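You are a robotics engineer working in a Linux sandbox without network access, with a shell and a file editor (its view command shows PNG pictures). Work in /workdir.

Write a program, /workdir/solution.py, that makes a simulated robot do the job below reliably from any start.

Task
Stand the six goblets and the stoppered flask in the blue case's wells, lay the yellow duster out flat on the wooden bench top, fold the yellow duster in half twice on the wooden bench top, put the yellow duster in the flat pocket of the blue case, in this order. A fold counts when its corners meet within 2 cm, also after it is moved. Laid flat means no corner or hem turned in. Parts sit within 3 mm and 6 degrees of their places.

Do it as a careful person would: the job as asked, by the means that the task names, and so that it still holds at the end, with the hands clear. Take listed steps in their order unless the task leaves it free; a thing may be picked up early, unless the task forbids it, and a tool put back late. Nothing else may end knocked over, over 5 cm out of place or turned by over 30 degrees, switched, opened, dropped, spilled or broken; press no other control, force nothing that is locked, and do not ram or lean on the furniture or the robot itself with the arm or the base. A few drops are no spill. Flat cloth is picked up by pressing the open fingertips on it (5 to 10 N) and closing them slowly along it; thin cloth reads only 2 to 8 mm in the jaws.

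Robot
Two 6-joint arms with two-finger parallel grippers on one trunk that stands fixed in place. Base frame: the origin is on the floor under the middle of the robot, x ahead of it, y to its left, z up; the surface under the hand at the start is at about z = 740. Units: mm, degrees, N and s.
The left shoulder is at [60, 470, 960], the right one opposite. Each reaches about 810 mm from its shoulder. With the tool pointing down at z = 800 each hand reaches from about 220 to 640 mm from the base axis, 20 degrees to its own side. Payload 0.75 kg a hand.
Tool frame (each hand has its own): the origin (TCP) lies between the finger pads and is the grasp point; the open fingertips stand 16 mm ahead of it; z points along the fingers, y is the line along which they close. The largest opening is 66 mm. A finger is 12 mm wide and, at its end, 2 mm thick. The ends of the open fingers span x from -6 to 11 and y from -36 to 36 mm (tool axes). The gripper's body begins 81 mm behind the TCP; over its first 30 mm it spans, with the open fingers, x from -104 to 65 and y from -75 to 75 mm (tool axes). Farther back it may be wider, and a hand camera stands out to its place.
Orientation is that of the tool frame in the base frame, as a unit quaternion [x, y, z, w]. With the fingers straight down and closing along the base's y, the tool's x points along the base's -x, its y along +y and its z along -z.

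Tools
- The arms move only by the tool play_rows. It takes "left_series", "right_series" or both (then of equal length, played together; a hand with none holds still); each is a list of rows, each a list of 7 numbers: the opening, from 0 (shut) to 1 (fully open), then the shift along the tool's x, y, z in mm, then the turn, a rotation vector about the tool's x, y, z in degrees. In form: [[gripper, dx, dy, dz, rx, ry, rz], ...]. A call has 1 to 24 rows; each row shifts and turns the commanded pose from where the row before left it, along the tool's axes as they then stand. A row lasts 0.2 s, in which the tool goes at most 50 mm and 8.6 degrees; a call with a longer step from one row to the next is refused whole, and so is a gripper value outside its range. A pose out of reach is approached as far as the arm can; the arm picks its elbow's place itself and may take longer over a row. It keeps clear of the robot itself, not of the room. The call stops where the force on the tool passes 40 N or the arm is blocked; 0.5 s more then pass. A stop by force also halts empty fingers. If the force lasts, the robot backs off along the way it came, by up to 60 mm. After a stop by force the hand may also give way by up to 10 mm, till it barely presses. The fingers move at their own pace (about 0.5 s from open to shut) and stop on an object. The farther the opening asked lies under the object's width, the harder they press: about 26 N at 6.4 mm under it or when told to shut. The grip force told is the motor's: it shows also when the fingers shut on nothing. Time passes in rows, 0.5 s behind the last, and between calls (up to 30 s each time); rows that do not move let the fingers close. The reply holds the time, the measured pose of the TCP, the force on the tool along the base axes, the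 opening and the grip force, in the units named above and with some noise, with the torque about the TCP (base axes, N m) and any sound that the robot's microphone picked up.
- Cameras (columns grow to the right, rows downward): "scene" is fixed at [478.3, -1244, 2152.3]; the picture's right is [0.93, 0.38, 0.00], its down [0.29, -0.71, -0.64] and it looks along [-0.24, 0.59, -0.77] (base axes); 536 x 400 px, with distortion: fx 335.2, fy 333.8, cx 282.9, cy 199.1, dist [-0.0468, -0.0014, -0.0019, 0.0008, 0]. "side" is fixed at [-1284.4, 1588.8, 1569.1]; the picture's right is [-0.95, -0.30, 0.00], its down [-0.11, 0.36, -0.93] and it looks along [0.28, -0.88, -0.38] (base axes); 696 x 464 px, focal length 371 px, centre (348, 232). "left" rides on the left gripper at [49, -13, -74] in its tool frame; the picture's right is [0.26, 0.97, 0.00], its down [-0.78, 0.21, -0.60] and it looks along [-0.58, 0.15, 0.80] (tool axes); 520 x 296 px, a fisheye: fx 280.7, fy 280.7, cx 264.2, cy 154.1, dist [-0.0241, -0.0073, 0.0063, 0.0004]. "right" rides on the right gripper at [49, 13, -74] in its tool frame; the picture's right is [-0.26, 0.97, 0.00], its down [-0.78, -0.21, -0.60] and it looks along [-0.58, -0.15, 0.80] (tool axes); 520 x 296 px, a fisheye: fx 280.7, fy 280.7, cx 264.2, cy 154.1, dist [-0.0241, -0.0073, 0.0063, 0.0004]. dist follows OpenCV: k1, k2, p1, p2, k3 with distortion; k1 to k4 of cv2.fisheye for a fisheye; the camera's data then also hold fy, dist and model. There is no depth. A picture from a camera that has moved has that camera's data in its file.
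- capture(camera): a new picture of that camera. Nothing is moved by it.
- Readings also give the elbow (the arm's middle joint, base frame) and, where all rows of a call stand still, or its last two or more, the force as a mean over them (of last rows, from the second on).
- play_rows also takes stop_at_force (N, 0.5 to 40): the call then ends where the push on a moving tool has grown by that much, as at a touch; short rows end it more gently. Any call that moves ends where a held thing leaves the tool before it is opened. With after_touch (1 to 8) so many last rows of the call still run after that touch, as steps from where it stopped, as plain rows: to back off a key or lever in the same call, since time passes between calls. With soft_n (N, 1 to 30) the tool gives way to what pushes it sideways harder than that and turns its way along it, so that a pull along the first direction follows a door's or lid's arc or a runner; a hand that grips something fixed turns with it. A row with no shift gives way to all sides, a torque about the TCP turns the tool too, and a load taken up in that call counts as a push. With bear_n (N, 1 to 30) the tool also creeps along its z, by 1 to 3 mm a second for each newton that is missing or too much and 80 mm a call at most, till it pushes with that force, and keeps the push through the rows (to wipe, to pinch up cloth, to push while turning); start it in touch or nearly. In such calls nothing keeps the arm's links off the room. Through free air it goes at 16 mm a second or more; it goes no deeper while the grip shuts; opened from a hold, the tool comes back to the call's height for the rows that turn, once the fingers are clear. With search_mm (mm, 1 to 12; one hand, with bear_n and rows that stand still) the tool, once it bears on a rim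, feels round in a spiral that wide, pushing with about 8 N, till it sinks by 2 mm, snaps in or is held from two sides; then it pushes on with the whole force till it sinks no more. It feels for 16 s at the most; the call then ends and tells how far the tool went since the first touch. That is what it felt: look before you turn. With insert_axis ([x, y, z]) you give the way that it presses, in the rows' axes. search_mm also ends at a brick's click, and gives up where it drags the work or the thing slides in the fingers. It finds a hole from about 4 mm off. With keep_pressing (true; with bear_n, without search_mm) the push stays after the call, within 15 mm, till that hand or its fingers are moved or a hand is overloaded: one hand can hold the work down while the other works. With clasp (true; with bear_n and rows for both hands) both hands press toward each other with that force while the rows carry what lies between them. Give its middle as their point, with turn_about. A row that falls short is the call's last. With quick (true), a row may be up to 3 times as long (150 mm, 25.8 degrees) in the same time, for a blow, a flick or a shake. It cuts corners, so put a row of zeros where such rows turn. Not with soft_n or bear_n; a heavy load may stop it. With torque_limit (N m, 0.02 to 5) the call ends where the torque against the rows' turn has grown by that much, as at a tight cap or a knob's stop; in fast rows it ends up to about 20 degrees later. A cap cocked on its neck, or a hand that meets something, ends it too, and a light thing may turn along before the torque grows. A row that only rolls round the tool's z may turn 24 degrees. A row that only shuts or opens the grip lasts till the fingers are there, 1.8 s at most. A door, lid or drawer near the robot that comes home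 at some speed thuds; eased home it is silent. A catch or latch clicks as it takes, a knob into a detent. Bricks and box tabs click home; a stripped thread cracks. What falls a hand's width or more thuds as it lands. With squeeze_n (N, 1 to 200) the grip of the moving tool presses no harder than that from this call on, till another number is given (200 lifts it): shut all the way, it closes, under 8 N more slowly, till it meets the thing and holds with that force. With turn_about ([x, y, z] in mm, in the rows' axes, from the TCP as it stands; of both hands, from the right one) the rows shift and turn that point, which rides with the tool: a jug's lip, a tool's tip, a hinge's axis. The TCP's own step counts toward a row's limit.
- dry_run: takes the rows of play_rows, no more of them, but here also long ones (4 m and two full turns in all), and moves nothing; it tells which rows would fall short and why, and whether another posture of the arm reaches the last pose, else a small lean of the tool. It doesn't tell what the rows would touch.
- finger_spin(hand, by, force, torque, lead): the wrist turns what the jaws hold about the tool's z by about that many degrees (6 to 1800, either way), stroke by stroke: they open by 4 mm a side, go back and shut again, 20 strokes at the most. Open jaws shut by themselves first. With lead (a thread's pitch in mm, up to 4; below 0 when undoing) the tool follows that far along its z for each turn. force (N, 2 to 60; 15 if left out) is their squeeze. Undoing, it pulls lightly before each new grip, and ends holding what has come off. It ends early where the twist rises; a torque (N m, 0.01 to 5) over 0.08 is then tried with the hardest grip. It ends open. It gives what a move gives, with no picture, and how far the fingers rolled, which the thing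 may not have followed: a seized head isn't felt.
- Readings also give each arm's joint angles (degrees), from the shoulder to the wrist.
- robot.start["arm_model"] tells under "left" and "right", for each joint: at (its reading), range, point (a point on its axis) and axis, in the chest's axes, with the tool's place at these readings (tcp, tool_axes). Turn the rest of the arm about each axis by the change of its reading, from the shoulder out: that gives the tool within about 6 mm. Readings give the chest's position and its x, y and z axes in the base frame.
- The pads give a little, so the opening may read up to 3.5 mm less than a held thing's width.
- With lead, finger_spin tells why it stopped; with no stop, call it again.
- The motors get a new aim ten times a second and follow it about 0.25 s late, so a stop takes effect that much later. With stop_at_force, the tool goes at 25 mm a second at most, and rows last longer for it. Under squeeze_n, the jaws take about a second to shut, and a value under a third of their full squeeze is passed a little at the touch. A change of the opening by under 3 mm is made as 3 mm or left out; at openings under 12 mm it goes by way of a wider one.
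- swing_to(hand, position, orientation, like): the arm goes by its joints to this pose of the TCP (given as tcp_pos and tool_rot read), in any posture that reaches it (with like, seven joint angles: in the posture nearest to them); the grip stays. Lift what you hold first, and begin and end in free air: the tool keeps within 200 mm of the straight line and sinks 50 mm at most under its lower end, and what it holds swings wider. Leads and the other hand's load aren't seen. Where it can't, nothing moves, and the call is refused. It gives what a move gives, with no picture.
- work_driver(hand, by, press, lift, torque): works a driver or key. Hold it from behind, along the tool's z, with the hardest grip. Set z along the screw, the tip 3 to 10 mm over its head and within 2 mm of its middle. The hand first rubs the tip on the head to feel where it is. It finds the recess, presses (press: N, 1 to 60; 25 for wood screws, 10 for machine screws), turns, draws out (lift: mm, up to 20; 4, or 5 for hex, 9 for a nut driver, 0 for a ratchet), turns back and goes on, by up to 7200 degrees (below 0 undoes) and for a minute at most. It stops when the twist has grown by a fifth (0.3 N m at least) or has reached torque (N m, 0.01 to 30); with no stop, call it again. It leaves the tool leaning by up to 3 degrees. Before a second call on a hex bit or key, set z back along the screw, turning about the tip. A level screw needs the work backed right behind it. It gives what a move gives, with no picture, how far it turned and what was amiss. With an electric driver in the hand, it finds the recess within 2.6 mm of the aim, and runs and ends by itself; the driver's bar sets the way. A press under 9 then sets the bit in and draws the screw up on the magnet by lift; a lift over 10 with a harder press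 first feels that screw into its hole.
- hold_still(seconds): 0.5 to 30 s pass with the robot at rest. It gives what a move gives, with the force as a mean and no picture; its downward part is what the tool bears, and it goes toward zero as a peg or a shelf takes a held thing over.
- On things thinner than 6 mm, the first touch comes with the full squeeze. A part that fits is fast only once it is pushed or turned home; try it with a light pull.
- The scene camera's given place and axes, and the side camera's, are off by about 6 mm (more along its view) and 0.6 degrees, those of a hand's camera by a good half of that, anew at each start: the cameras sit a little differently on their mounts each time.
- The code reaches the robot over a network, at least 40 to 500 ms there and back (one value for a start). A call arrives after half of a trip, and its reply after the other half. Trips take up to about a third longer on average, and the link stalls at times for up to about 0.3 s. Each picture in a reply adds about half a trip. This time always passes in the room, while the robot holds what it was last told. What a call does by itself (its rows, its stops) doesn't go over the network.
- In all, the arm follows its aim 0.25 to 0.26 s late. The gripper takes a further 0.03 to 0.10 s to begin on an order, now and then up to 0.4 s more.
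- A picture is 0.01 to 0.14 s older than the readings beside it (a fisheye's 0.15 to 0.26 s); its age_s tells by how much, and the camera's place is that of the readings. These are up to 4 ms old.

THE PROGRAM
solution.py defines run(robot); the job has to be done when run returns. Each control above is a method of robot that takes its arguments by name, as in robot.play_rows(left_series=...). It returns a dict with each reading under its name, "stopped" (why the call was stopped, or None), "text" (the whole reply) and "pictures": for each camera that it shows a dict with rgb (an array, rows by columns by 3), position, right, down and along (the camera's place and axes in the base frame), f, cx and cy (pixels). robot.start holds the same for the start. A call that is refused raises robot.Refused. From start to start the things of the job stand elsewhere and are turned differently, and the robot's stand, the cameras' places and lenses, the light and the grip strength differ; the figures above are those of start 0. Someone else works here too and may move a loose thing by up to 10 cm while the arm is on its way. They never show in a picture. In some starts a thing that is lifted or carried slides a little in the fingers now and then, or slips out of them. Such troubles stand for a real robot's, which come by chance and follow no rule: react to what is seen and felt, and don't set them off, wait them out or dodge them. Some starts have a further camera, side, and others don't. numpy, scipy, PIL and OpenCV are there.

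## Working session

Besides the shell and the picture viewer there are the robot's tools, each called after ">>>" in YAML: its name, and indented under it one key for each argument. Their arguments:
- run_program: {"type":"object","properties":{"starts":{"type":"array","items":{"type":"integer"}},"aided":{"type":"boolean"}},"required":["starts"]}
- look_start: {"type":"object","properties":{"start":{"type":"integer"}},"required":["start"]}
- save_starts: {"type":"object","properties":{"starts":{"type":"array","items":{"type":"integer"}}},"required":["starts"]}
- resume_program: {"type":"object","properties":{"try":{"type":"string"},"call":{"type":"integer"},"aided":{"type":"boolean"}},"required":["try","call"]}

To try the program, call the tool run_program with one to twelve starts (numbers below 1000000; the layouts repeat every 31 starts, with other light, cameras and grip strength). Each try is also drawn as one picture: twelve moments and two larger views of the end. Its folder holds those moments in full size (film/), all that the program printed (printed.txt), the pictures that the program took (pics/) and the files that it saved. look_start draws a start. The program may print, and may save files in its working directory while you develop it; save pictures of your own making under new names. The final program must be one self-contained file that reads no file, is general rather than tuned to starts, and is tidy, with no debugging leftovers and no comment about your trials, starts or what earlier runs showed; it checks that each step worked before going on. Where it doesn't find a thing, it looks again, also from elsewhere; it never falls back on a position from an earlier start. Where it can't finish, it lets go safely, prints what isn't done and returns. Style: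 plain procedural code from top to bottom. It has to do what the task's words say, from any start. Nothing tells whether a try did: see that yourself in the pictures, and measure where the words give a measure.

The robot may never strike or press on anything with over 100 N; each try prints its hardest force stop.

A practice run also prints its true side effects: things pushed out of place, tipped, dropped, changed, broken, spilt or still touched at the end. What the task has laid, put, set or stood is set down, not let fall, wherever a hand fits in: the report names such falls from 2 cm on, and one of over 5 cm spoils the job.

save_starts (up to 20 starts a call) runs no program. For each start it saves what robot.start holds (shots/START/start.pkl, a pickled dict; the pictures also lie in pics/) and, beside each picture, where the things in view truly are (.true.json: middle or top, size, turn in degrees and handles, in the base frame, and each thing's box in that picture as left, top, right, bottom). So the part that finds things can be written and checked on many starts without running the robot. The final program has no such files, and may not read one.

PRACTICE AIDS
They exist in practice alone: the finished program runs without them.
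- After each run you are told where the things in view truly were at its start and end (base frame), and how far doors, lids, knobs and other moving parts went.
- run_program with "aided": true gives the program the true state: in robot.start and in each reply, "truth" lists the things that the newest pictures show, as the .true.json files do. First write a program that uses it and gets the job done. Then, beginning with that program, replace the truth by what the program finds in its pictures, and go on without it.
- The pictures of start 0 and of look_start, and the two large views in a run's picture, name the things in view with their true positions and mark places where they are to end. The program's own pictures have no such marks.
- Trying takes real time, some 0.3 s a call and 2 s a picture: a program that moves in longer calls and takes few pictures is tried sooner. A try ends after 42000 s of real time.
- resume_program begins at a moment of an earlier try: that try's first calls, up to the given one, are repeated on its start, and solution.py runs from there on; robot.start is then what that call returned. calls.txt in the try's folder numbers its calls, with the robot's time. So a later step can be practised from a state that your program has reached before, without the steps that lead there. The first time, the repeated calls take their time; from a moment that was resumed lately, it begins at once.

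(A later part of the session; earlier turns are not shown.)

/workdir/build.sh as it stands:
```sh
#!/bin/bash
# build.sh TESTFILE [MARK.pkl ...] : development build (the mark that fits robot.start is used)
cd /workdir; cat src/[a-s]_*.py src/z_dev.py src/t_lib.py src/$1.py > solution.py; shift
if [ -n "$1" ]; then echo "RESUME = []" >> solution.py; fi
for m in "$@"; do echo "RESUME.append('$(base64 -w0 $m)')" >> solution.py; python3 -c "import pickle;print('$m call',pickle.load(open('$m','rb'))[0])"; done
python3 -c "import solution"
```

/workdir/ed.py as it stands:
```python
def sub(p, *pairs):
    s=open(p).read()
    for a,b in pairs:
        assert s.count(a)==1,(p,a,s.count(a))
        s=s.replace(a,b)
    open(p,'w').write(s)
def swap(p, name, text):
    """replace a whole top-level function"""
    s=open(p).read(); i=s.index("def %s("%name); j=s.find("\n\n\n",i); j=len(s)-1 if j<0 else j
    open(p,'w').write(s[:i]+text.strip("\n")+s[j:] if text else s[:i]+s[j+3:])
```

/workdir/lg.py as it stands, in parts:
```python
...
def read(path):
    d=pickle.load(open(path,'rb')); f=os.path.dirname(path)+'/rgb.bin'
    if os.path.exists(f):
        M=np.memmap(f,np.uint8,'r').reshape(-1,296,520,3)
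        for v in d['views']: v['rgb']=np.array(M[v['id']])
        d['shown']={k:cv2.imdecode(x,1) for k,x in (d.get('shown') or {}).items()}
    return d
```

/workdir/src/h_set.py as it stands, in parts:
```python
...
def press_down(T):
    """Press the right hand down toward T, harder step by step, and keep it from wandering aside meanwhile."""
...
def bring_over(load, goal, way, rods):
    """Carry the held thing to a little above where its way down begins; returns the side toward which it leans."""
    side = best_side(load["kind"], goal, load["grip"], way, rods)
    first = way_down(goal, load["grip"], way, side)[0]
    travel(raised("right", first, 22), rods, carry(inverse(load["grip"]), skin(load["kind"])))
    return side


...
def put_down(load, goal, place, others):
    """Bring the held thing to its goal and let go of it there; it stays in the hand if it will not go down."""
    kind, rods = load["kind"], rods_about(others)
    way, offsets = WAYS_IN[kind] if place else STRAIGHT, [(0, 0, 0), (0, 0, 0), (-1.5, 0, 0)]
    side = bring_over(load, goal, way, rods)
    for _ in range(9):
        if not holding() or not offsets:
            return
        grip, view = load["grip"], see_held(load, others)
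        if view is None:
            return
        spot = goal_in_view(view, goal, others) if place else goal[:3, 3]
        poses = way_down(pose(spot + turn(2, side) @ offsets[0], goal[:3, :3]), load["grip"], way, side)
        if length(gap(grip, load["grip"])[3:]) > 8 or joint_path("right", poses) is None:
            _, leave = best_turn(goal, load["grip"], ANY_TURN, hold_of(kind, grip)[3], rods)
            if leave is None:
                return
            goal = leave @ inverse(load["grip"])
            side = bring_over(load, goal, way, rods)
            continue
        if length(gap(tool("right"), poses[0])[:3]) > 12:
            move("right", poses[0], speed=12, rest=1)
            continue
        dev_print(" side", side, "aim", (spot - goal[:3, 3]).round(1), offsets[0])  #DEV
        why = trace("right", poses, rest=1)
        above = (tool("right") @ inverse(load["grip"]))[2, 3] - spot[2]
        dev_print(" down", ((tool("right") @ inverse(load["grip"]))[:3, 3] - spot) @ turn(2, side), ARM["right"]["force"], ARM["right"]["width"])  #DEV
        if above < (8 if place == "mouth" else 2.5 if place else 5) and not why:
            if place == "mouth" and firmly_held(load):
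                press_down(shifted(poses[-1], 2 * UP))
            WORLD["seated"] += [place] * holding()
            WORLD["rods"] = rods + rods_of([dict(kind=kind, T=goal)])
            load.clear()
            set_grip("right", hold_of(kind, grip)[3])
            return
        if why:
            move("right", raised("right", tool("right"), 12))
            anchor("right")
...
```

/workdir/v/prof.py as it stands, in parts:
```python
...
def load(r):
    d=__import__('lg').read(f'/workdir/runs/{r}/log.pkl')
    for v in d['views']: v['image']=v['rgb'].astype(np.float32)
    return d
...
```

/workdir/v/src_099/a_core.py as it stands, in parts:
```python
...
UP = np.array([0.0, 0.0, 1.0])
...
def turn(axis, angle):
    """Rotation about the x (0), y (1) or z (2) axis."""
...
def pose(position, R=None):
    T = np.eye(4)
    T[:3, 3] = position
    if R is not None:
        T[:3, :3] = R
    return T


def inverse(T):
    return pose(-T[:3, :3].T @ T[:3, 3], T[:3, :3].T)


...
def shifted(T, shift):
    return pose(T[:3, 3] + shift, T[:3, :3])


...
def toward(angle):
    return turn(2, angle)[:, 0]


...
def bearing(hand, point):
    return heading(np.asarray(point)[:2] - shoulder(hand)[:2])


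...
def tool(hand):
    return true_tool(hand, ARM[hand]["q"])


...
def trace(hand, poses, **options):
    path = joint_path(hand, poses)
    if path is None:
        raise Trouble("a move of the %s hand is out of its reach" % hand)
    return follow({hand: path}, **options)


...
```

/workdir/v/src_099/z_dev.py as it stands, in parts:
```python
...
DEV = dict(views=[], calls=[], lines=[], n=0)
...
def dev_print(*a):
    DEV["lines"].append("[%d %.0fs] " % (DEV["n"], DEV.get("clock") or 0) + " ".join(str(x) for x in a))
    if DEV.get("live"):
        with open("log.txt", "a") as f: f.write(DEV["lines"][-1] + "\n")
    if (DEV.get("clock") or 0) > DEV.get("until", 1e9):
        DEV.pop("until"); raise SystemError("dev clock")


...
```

```bash
cd /workdir && python3 - <<'EOF'
import glob,re
n=0;out=[]
for f in sorted(glob.glob('runs/09[0-9]_*/log.txt')+glob.glob('runs/100_*/log.txt')):
    L=open(f).read().splitlines(); cur=None; first=False
    for l in L:
        m=re.search(r'take (\w+)',l)
        if m: cur=m.group(1); first=True
        if cur=='stopper' and ' down ' in l and first:
            v=[float(x) for x in re.findall(r'-?\d+\.?\d*',l.split('down')[1])[:3]]; first=False; n+=1
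            out.append((f[5:-8].replace('_start',':'),v))
print(n,[o for o in out if o[1][2]>6.5]); 
import numpy as np; print(np.sort([round(np.hypot(*o[1][:2]),1) for o in out]))
EOF
```

```text
47 [('094:82', [-2.8, -2.4, 11.3]), ('094:84', [-3.6, -0.7, 10.7]), ('095:101', [-3.7, -0.5, 7.3]), ('095:102', [-2.8, 0.2, 7.1]), ('095:105', [-5.8, 0.7, 12.9]), ('099:124', [-5.2, 1.8, 11.6]), ('099:126', [-1.6, -3.6, 12.0]), ('099:139', [-5.8, 0.2, 12.2]), ('099:145', [-4.3, 3.9, 10.5]), ('100:158', [1.6, 3.2, 7.0]), ('100:160', [-5.4, 1.8, 11.9]), ('100:166', [-5.6, 1.2, 11.6])]
[0.3 0.6 0.9 0.9 1.2 1.5 1.6 1.6 1.7 1.8 1.8 2.  2.  2.1 2.2 2.4 2.5 2.7
 2.8 2.8 2.8 2.8 2.9 3.  3.  3.  3.1 3.1 3.2 3.2 3.3 3.3 3.4 3.5 3.6 3.6
 3.6 3.7 3.7 3.7 3.9 5.5 5.7 5.7 5.8 5.8 5.8]
```

```bash
cd /workdir && python3 - <<'EOF'
import pickle,re,numpy as np
L=pickle.load(open('runs/100_start155/log.pkl','rb'))
for n,name,k,text,tr in L['calls'][44:51]:
    g=[(np.array(t['centre']).astype(int).tolist(),t['tilt']) for t in tr or [] if t['name']=='small goblet' and t['centre'][0]>420 and t['centre'][1]<-200]
    p=re.search(r'right_tcp_pos: (.*)',text); c=re.search(r'clock: (.*)',text); j=re.search(r'right_joint angles: (.*)',text); s=re.search(r'sound.*',text)
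    print(n,name,c and c.group(1),p and p.group(1),j and j.group(1),g,s and s.group(0))
import glob
for r in ['094_start82','094_start84','095_start105','099_start124','099_start126','099_start139','099_start145','100_start160','100_start166']:
    lines=open('runs/%s/log.txt'%r).read().splitlines(); C=pickle.load(open('runs/%s/log.pkl'%r,'rb'))['calls']; cur=None; o=[]
    for l in lines:
        m=re.search(r'take (\w+)',l)
        if m: cur=m.group(1)
        m=re.search(r' side (\d+)',l)
        if m: side=int(m.group(1))
        if cur=='stopper' and ' down ' in l:
            n=int(l[1:].split()[0])
            def rel(n):
                T={t['name']:np.array(t['centre']) for t in C[n-1][4] or []}
                d=T['flask stopper']-T['engraved flask']; a=np.radians(side)
                return [round(d[0]*np.cos(a)+d[1]*np.sin(a)),round(-d[0]*np.sin(a)+d[1]*np.cos(a)),int(d[2]-62)]
            v=[round(float(x)) for x in re.findall(r'-?\d+\.?\d*',l.split('down')[1])[:3]]
            o.append('side %d before %s after %s read %s'%(side,rel(n-1),rel(n),v))
    print(r,' || '.join(o[:2]))
EOF
grep "^\[4[7-9] " runs/100_start155/log.txt | cut -c1-100
```

```text
45 play_rows 76.0 [429.7, -261.3, 1057.7] [25.3, 19.5, 0.0, 64.8, 9.1, 104.6, 52.7] [([460, -360, 782], 0)] None
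46 capture None None None [([460, -360, 782], 0)] None
47 play_rows 83.8 [430.9, -260.3, 1058.4] [25.4, 19.6, 0.0, 64.6, 9.1, 104.5, 52.7] [([460, -360, 782], 0)] None
48 play_rows 89.9 [454.1, -364.0, 864.0] [11.9, 12.8, 0.0, 114.6, 10.2, 40.1, -44.6] [([514, -380, 785], 31)] None
49 play_rows 90.8 [454.0, -364.0, 863.8] [11.9, 12.8, 0.0, 114.6, 10.2, 40.1, -44.6] [([478, -576, 757], 90)] None
50 capture None None None [([472, -623, 702], 133)] None
51 play_rows 94.5 [449.9, -101.1, 1015.9] [45.3, 35.4, 0.0, 46.2, -5.1, 93.3, 25.4] [([471, -681, 30], 180)] None
[47 84s] MARK set1 call 47
[47 84s] plan 21.1 ['goblet', (array([ 458., -350.,  805.]), 48, 15), (array([498., -36., 821.]), 48
[47 84s] travel at 863 sag 0 rows 1 12 2Traceback (most recent call last):
  File "<stdin>", line 22, in <module>
  File "<stdin>", line 18, in rel
KeyError: 'centre'
```

```bash
cd /workdir && cat > v/sm.py <<'EOF'
import pickle,re,numpy as np,glob,sys
for f in sorted(sum([glob.glob('/workdir/runs/%s_*/log.txt'%a) for a in sys.argv[1:]],[])):
    r=f.split('/')[-2]
    lines=open(f).read().splitlines(); C=pickle.load(open(f[:-3]+'pkl','rb'))['calls']; cur=None; o=[]
    for l in lines:
        m=re.search(r'take (\w+)',l)
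        if m: cur=m.group(1)
        m=re.search(r' side (\d+)',l)
        if m: side=int(m.group(1))
        if cur=='stopper' and ' down ' in l:
            n=int(l[1:].split()[0]); a=np.radians(38)
            def rel(n):
                T={t['name']:np.array(t.get('centre')) for t in C[n-1][4] or []}
                if 'flask stopper' not in T or 'engraved flask' not in T: return None
                d=T['flask stopper']-T['engraved flask']
                return '%d,%d,%d'%(round(d[0]*np.cos(a)+d[1]*np.sin(a)),round(-d[0]*np.sin(a)+d[1]*np.cos(a)),int(d[2]-62))
            v=[float(x) for x in re.findall(r'-?\d+\.?\d*',l.split('down')[1])[:3]]; b=np.radians(side)-a
            o.append('%s > %s read %d,%d,%d'%(rel(n-1),rel(n),round(v[0]*np.cos(b)-v[1]*np.sin(b)),round(v[0]*np.sin(b)+v[1]*np.cos(b)),round(v[2])))
    if o: print(r[1:].replace('_start',':'),' || '.join(o[:3]))
EOF
python3 v/sm.py 095 099 100
```

```text
95:100 1,-2,28 > 3,0,4 read 4,0,5
95:101 0,2,21 > 2,0,6 read 4,0,7
95:102 2,-2,26 > 1,-1,5 read 3,0,7
95:103 2,-2,25 > 1,0,3 read 3,0,4
95:104 -1,0,18 > 1,0,3 read 3,0,4
95:105 2,-1,24 > 5,-2,11 read 6,-2,13 || 1,-3,25 > 5,0,11 read 5,1,13 || 1,0,25 > 5,-2,11 read 7,-2,13
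95:106 0,0,22 > 0,0,0 read 1,0,1
95:107 3,2,24 > 1,0,6 read 1,1,5
95:108 1,-1,25 > 2,0,-1 read 3,0,1
95:69 1,1,21 > 1,-1,3 read 2,0,4
95:76 1,2,27 > 1,1,3 read 1,0,3
95:78 1,1,20 > 1,0,3 read 3,0,5
99:124 0,0,22 > 2,-2,11 read 5,-3,12 || -1,-1,20 > 2,0,2 read 3,0,4 || 1,-1,0 > 1,-1,0 read 1,0,-4
99:125 1,1,24 > 1,0,1 read 3,0,3 || -1,1,0 > -1,1,0 read -2,1,-3 || None > None read -1,1,-4
99:126 -2,1,25 > 1,3,11 read 4,1,12 || -3,1,23 > 1,4,11 read 4,0,14 || -3,3,22 > 2,4,11 read 6,1,14
99:129 1,-2,26 > 1,0,3 read 3,0,4 || -1,1,-1 > -1,1,-1 read -2,-1,-3 || -1,1,-1 > -1,1,-1 read -1,0,-2
99:130 -1,-3,24 > 1,-1,3 read 3,0,5 || 0,0,0 > 0,0,0 read -2,2,3 || 0,0,0 > 0,0,0 read -1,3,-2
99:132 2,-3,24 > 3,0,1 read 4,0,2 || 0,0,-1 > 0,0,-1 read -2,0,-2 || 0,0,-1 > 0,0,-1 read -1,2,-4
99:133 0,0,23 > 1,0,3 read 2,1,5 || 0,0,1 > 0,0,1 read -1,-1,-6 || 0,0,1 > 0,0,1 read 0,1,-5
99:135 0,0,26 > 1,0,4 read 3,0,4 || -1,1,0 > -1,1,0 read -3,1,-2 || -1,1,0 > -1,1,0 read -2,0,-2
99:136 -1,2,22 > 3,0,4 read 3,0,6 || 0,0,-1 > 0,0,-1 read -3,3,-2 || None > None read 0,1,-2
99:139 2,1,27 > 4,-1,11 read 6,-1,12 || 2,-2,25 > 2,0,4 read 3,0,5 || -1,-1,0 > -1,-1,0 read -1,0,-1
99:145 1,-4,24 > 2,-3,11 read 5,-3,10 || -2,-1,24 > 1,1,3 read 3,0,3 || -1,1,-1 > -1,1,-1 read -1,1,-5
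00:156 1,-2,25 > 2,0,3 read 3,0,4
00:157 2,-2,27 > 2,-1,6 read 3,0,6
00:158 1,-2,20 > 1,0,5 read 4,1,7
00:160 2,-1,20 > 4,-3,11 read 6,-1,12 || 0,-2,27 > 1,0,4 read 2,1,5
00:161 0,2,26 > 1,1,2 read 1,0,2
00:164 0,2,28 > 0,0,6 read 3,0,6
00:165 0,-1,21 > 1,1,3 read 2,1,5
00:166 0,-3,25 > 2,-2,11 read 5,-2,12 || 2,0,4 > 5,-9,2 read 7,-15,10 || 5,-9,1 > 5,-12,1 read 8,-3,14
```

```bash
cd /workdir && cat > /tmp/e5.py <<'EOF'
from ed import sub, swap
sub("src/h_set.py",
 ('''    side = bring_over(load, goal, way, rods)
    for _ in range(9):
''','''    drift = 1.3 * (place == "mouth") * toward(bearing("right", goal[:3, 3]))     # of the hand, on a straight way down
    side = bring_over(load, goal, way, rods)
    for _ in range(9):
'''),
 ('pose(spot + turn(2, side) @ offsets[0], goal[:3, :3])','pose(spot - drift + turn(2, side) @ offsets[0], goal[:3, :3])'),
 ('''        above = (tool("right") @ inverse(load["grip"]))[2, 3] - spot[2]
''','''        miss = (tool("right") @ inverse(load["grip"]))[:3, 3] - spot
        if place == "mouth" and 8 < miss[2] < 16 and not why:     # it bears on the lip, and may slide in from there
            dev_print(" lip down", miss @ turn(2, side))  #DEV
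            why = trace("right", [shifted(poses[-1], 4 * UP - share * miss * (1, 1, 0)) for share in (0, 0.15, 0.3)], rest=1)
        above = (tool("right") @ inverse(load["grip"]))[2, 3] - spot[2]
'''),
 ('press_down(shifted(poses[-1], 2 * UP))','press_down(shifted(poses[-1], 2 * UP + drift))'))
EOF
python3 /tmp/e5.py && ./build.sh t_full; python3 - <<'EOF'
import pickle
for s,c in ((159,216),(162,200)):
    L=pickle.load(open('/workdir/runs/100_start%d/log.pkl'%s,'rb'))
    print([(v['id'],v['call'],v.get('tag')) for v in L['views'] if c-22<v['call']<c+10])
EOF
grep "stray\|plan" runs/100_start162/log.txt | sed -n 8,19p | sed 's/array//g' | cut -c1-110
```

```text
[(64, 195, 'set'), (65, 198, 'set'), (66, 200, 'set'), (67, 202, 'set'), (68, 204, 'set'), (69, 206, 'set'), (70, 208, 'set'), (71, 210, 'set'), (72, 212, 'set'), (73, 214, 'set'), (74, 216, 'set'), (75, 219, 'close'), (76, 222, 'close'), (77, 225, 'set')]
[(59, 179, 'set'), (60, 181, 'set'), (61, 183, 'set'), (62, 185, 'set'), (63, 187, 'set'), (64, 189, 'set'), (65, 191, 'set'), (66, 193, 'set'), (67, 195, 'set'), (68, 198, 'close'), (69, 201, 'close'), (70, 204, 'close'), (71, 207, 'set'), (72, 209, 'set')]
[195 391s]   stray flask [ 672. -253.  766.] (([ 648., -260.,  776.]), 120, 179) 0.27
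[195 391s]   stray flask [262. -60. 766.] (([251., -52., 770.]), 90, 94) 0.07
[204 425s]   stray flask [ 663. -260.  785.] (([ 654., -240.,  789.]), 55, 106) 0.18
[225 462s]   stray flask [ 672. -253.  766.] (([ 649., -262.,  773.]), 116, 180) 0.28
[225 462s]   stray flask [264. -64. 766.] (([261., -89., 773.]), 91, -75) 0.05
[225 462s]   stray flask [ 549. -298.  766.] False 0.0
[234 499s]   stray flask [ 664. -262.  781.] (([ 659., -241.,  770.]), 83, 94) 0.18
[255 536s]   stray flask [ 670. -253.  766.] (([ 647., -261.,  775.]), 116, 179) 0.28
[255 536s]   stray flask [266. -66. 766.] (([264., -49., 776.]), 90, 86) 0.05
[255 536s]   stray flask [ 549. -298.  766.] False 0.0
[276 594s]   stray flask [ 666. -261.  766.] (([ 648., -261.,  774.]), 116, -180) 0.27
[276 594s]   stray flask [264. -64. 766.] (([261., -88., 773.]), 92, -74) 0.05
```

```bash
cd /workdir && grep -n "PATIENCE" src/*.py && cat final.py && cat build.sh && wc -l src/*.py && cat src/i_run.py
```

```text
src/f_pack.py:7:PATIENCE = 9000.0                # seconds after which the duster is not begun again
src/f_pack.py:72:        if WORLD["clock"] > PATIENCE:
# final.py : writes the finished solution.py (no development lines)
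import glob, re, subprocess
text = "".join(open(f).read() for f in sorted(glob.glob("src/[a-s]_*.py")))
lines = [l for l in text.splitlines() if "#DEV" not in l]
text = re.sub(r"\n{4,}", "\n\n\n", "\n".join(lines)).strip("\n") + "\n"
assert "dev_" not in text and "DEV" not in text and "truth" not in text
open("solution.py", "w").write(text)
subprocess.run("python3 -c 'import solution'; python3 names.py solution.py; wc solution.py; awk 'length > 140' solution.py | wc -l", shell=True)
#!/bin/bash
# build.sh TESTFILE [MARK.pkl ...] : development build (the mark that fits robot.start is used)
cd /workdir; cat src/[a-s]_*.py src/z_dev.py src/t_lib.py src/$1.py > solution.py; shift
if [ -n "$1" ]; then echo "RESUME = []" >> solution.py; fi
for m in "$@"; do echo "RESUME.append('$(base64 -w0 $m)')" >> solution.py; python3 -c "import pickle;print('$m call',pickle.load(open('$m','rb'))[0])"; done
python3 -c "import solution"
   434 src/a_core.py
   340 src/b_see.py
    78 src/c_room.py
   278 src/d_cloth_see.py
   249 src/e_cloth.py
   369 src/f_flat.py
   279 src/f_fold.py
    91 src/f_pack.py
   408 src/g_set_see.py
   580 src/h_set.py
    39 src/i_run.py
     7 src/t_cloth.py
    28 src/t_drop.py
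    27 src/t_dropflask.py
     7 src/t_fold.py
     6 src/t_fold1.py
     6 src/t_full.py
     7 src/t_lib.py
     7 src/t_pack.py
    23 src/t_pinch.py
    10 src/t_plug.py
     7 src/t_plugv.py
    11 src/t_respread.py
    11 src/t_scrape.py
     5 src/t_set.py
    18 src/t_tent.py
    10 src/t_unfold.py
   196 src/z_dev.py
  3531 total


# ---------------------------------------------------------------- the job

def get_ready(robot):
    """Let each arm learn its errors from the case, with the other one out of its way."""
    wake_up(robot)
    for hand in ("right", "left"):
        park(OTHER[hand])
        calibrate(hand)
    park("left")


def let_go_safely():
    """Set down whatever is still held, and take both hands clear."""
    if ARM["right"]["grip"] == 0 and holding():
        lower_by_touch()
    put_duster_down()


def run(robot):
    undone = ["the goblets and the stoppered flask are not all in their wells", "the duster is not folded and in the pocket"]
    try:
        get_ready(robot)
        stand_set()
        undone.pop(0)
        see_to_duster()
        print("The job is done.")
    except Trouble as trouble:
        print("Stopped, because %s. Not done: %s." % (trouble, "; ".join(undone)))
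        dev_print("STOPPED", trouble)  #DEV
    except (ArithmeticError, LookupError, TypeError, ValueError, cv2.error, robot.Refused) as error:
        print("Stopped by something unforeseen (%r). Not done: %s." % (error, "; ".join(undone)))
        dev_print("STOPPED", traceback.format_exc())  #DEV
    try:
        let_go_safely()
    except Trouble as trouble:
        print("The hands are not both clear: %s." % trouble)
        dev_print("NOT CLEAR", trouble)  #DEV
```

```bash
cd /workdir && cat src/f_pack.py && grep -n "print(" src/[a-s]_*.py | grep -v "#DEV" && nproc && free -g && df -h /workdir | tail -1
```

```text
# ---------------------------------------------------------------- into the pocket

# The way of the clamp beside the corners, from the pocket's middle. Its last stroke draws out a lengthwise pleat.
INTO_POCKET = [(-16, -66, 122), (-12, -50, 102), (-5, -18, 72), (3, 15, 42), (8, 36, 18), (12, 44, 9), (37, 45, 9)]
PATIENCE = 9000.0                # seconds after which the duster is not begun again


def turn_square(square):
    """Turn the folded duster by a quarter, pressing near its corners, so that its hems face the bench's end."""
    frame = frame_of(square)
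    spot = frame[1] + 58 * unit(frame.mean(0) - frame[1])
    goal = np.array([405, min(spot[1] + 170, bench_end() - 55)])
    if not drag(spot, goal - spot, 180 - lengthwise(frame), opening=44, across=True):
        raise Trouble("the folded duster is out of reach")
    WORLD["folds"] = [0, 90]
    square = resurvey(box_round(goal - 30, 190), 0.25)
    dev_folded("turned", square)  #DEV
    return square


def over_pocket(x, y, height):
    """The left hand's pose over a place in the pocket, leaning as far as the reach needs."""
    spot = carry(WORLD["case"], POCKET_MIDDLE + (x, y, 0))
    for lean in range(20, 80, 2):
        T = sloping(spot, POCKET - BENCH + height, -lean, heading(WORLD["case"][:3, 0]))
        if reachable("left", shifted(T, 10 * toward(bearing("left", spot)))):
            return T
    return None


def look_into_pocket():
    go("left", overhead(box_round(carry(WORLD["case"], POCKET_MIDDLE), 200), 135), grip=FULL, rest=2)
    view = snap("left")
    refind_case(view)
    return shape_from(bench_map(view, POCKET + 4))


def carry_to_pocket(square, slack):
    """Clamp all layers of the square beside their corners, and bring it to the pocket."""
    look_into_pocket()
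    clamp_end(checked_square(turn_square(square), slack + 2), 0.25, 38)
    lay_in_pocket()


def lay_in_pocket():
    """Lift the clamped square and draw it down into the pocket from the right to the left."""
    tip = tip_of("left")[:2]
    lead({"left": [sloping(tip - (0, back), height, lean) for back, height, lean in ((10, 60, -30), (50, 150, -20), (110, 210, -20))]}, speed=14)
    lead({"left": [over_pocket(-10, -55, 190)]}, speed=22, rest=5)
    lead({"left": [over_pocket(*station) for station in INTO_POCKET]}, speed=12, rest=1)
    unclamp()


def in_pocket(slack):
    """Look whether the duster lies wholly in the pocket, with its layers still on one another."""
    shape = look_into_pocket()
    dev_shape(shape, None, "glance"); dev_folded("PACKED", shape); dev_mark("packed")  #DEV
    dev_print("room", shape and np.r_[POCKET_SIZE / 2 + pocket_places(shape["outline"]).min(0), POCKET_SIZE / 2 - pocket_places(shape["outline"]).max(0)].round())  #DEV
    return (shape is not None and shape["area"] > 0.19 * DUSTER ** 2 and sides_of(frame_of(shape)).max() < DUSTER / 2 + 11 + slack
            and np.all(np.abs(pocket_places(shape["outline"])) < POCKET_SIZE / 2 + 3))


def see_to_duster():
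    """Lay the duster out, fold it twice and put it in the pocket; after a mishap, begin again."""
    WORLD["rods"] = [(carry(WORLD["case"], (x, y, POCKET)), carry(WORLD["case"], (x, y, 885 if radius > 20 else 830)), radius + 3)
                     for x, y, radius in WELLS]
    WORLD.update(daring=0, folds=[])             # folds: the headings of those that the duster lies in
    park("right")
    for attempt in range(24):
        if WORLD["clock"] > PATIENCE:
            break
        try:
            shape = iron(find_duster())
            if shape is None:
                continue
            if not lies_flat(shape, min(2 + 0.4 * attempt, 6)):
                dev_print("SPREAD"); dev_budget()  #DEV
                spread(shape, attempt)
                continue
            dev_report("FLAT"); dev_mark("flat")  #DEV
            slack = 0.4 * max(attempt - 6, 0)
            carry_to_pocket(second_fold(first_fold(shape, slack), slack), slack)
            if in_pocket(slack):
                return
        except Trouble as trouble:
            print("The duster is begun again: %s." % trouble)
            dev_print("MISHAP", trouble); dev_now("mishap")  #DEV
            put_duster_down()
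    raise Trouble("the duster has been begun too often")
src/f_pack.py:88:            print("The duster is begun again: %s." % trouble)
src/h_set.py:513:            print("The %s did not go into its place: %s." % (kind, trouble))
src/i_run.py:28:        print("The job is done.")
src/i_run.py:30:        print("Stopped, because %s. Not done: %s." % (trouble, "; ".join(undone)))
src/i_run.py:33:        print("Stopped by something unforeseen (%r). Not done: %s." % (error, "; ".join(undone)))
src/i_run.py:38:        print("The hands are not both clear: %s." % trouble)
2
               total        used        free      shared  buff/cache   available
Mem:               3           0           3           0           0           3
Swap:              0           0           0
/dev/vda        252G   11G   71G  13% /
```

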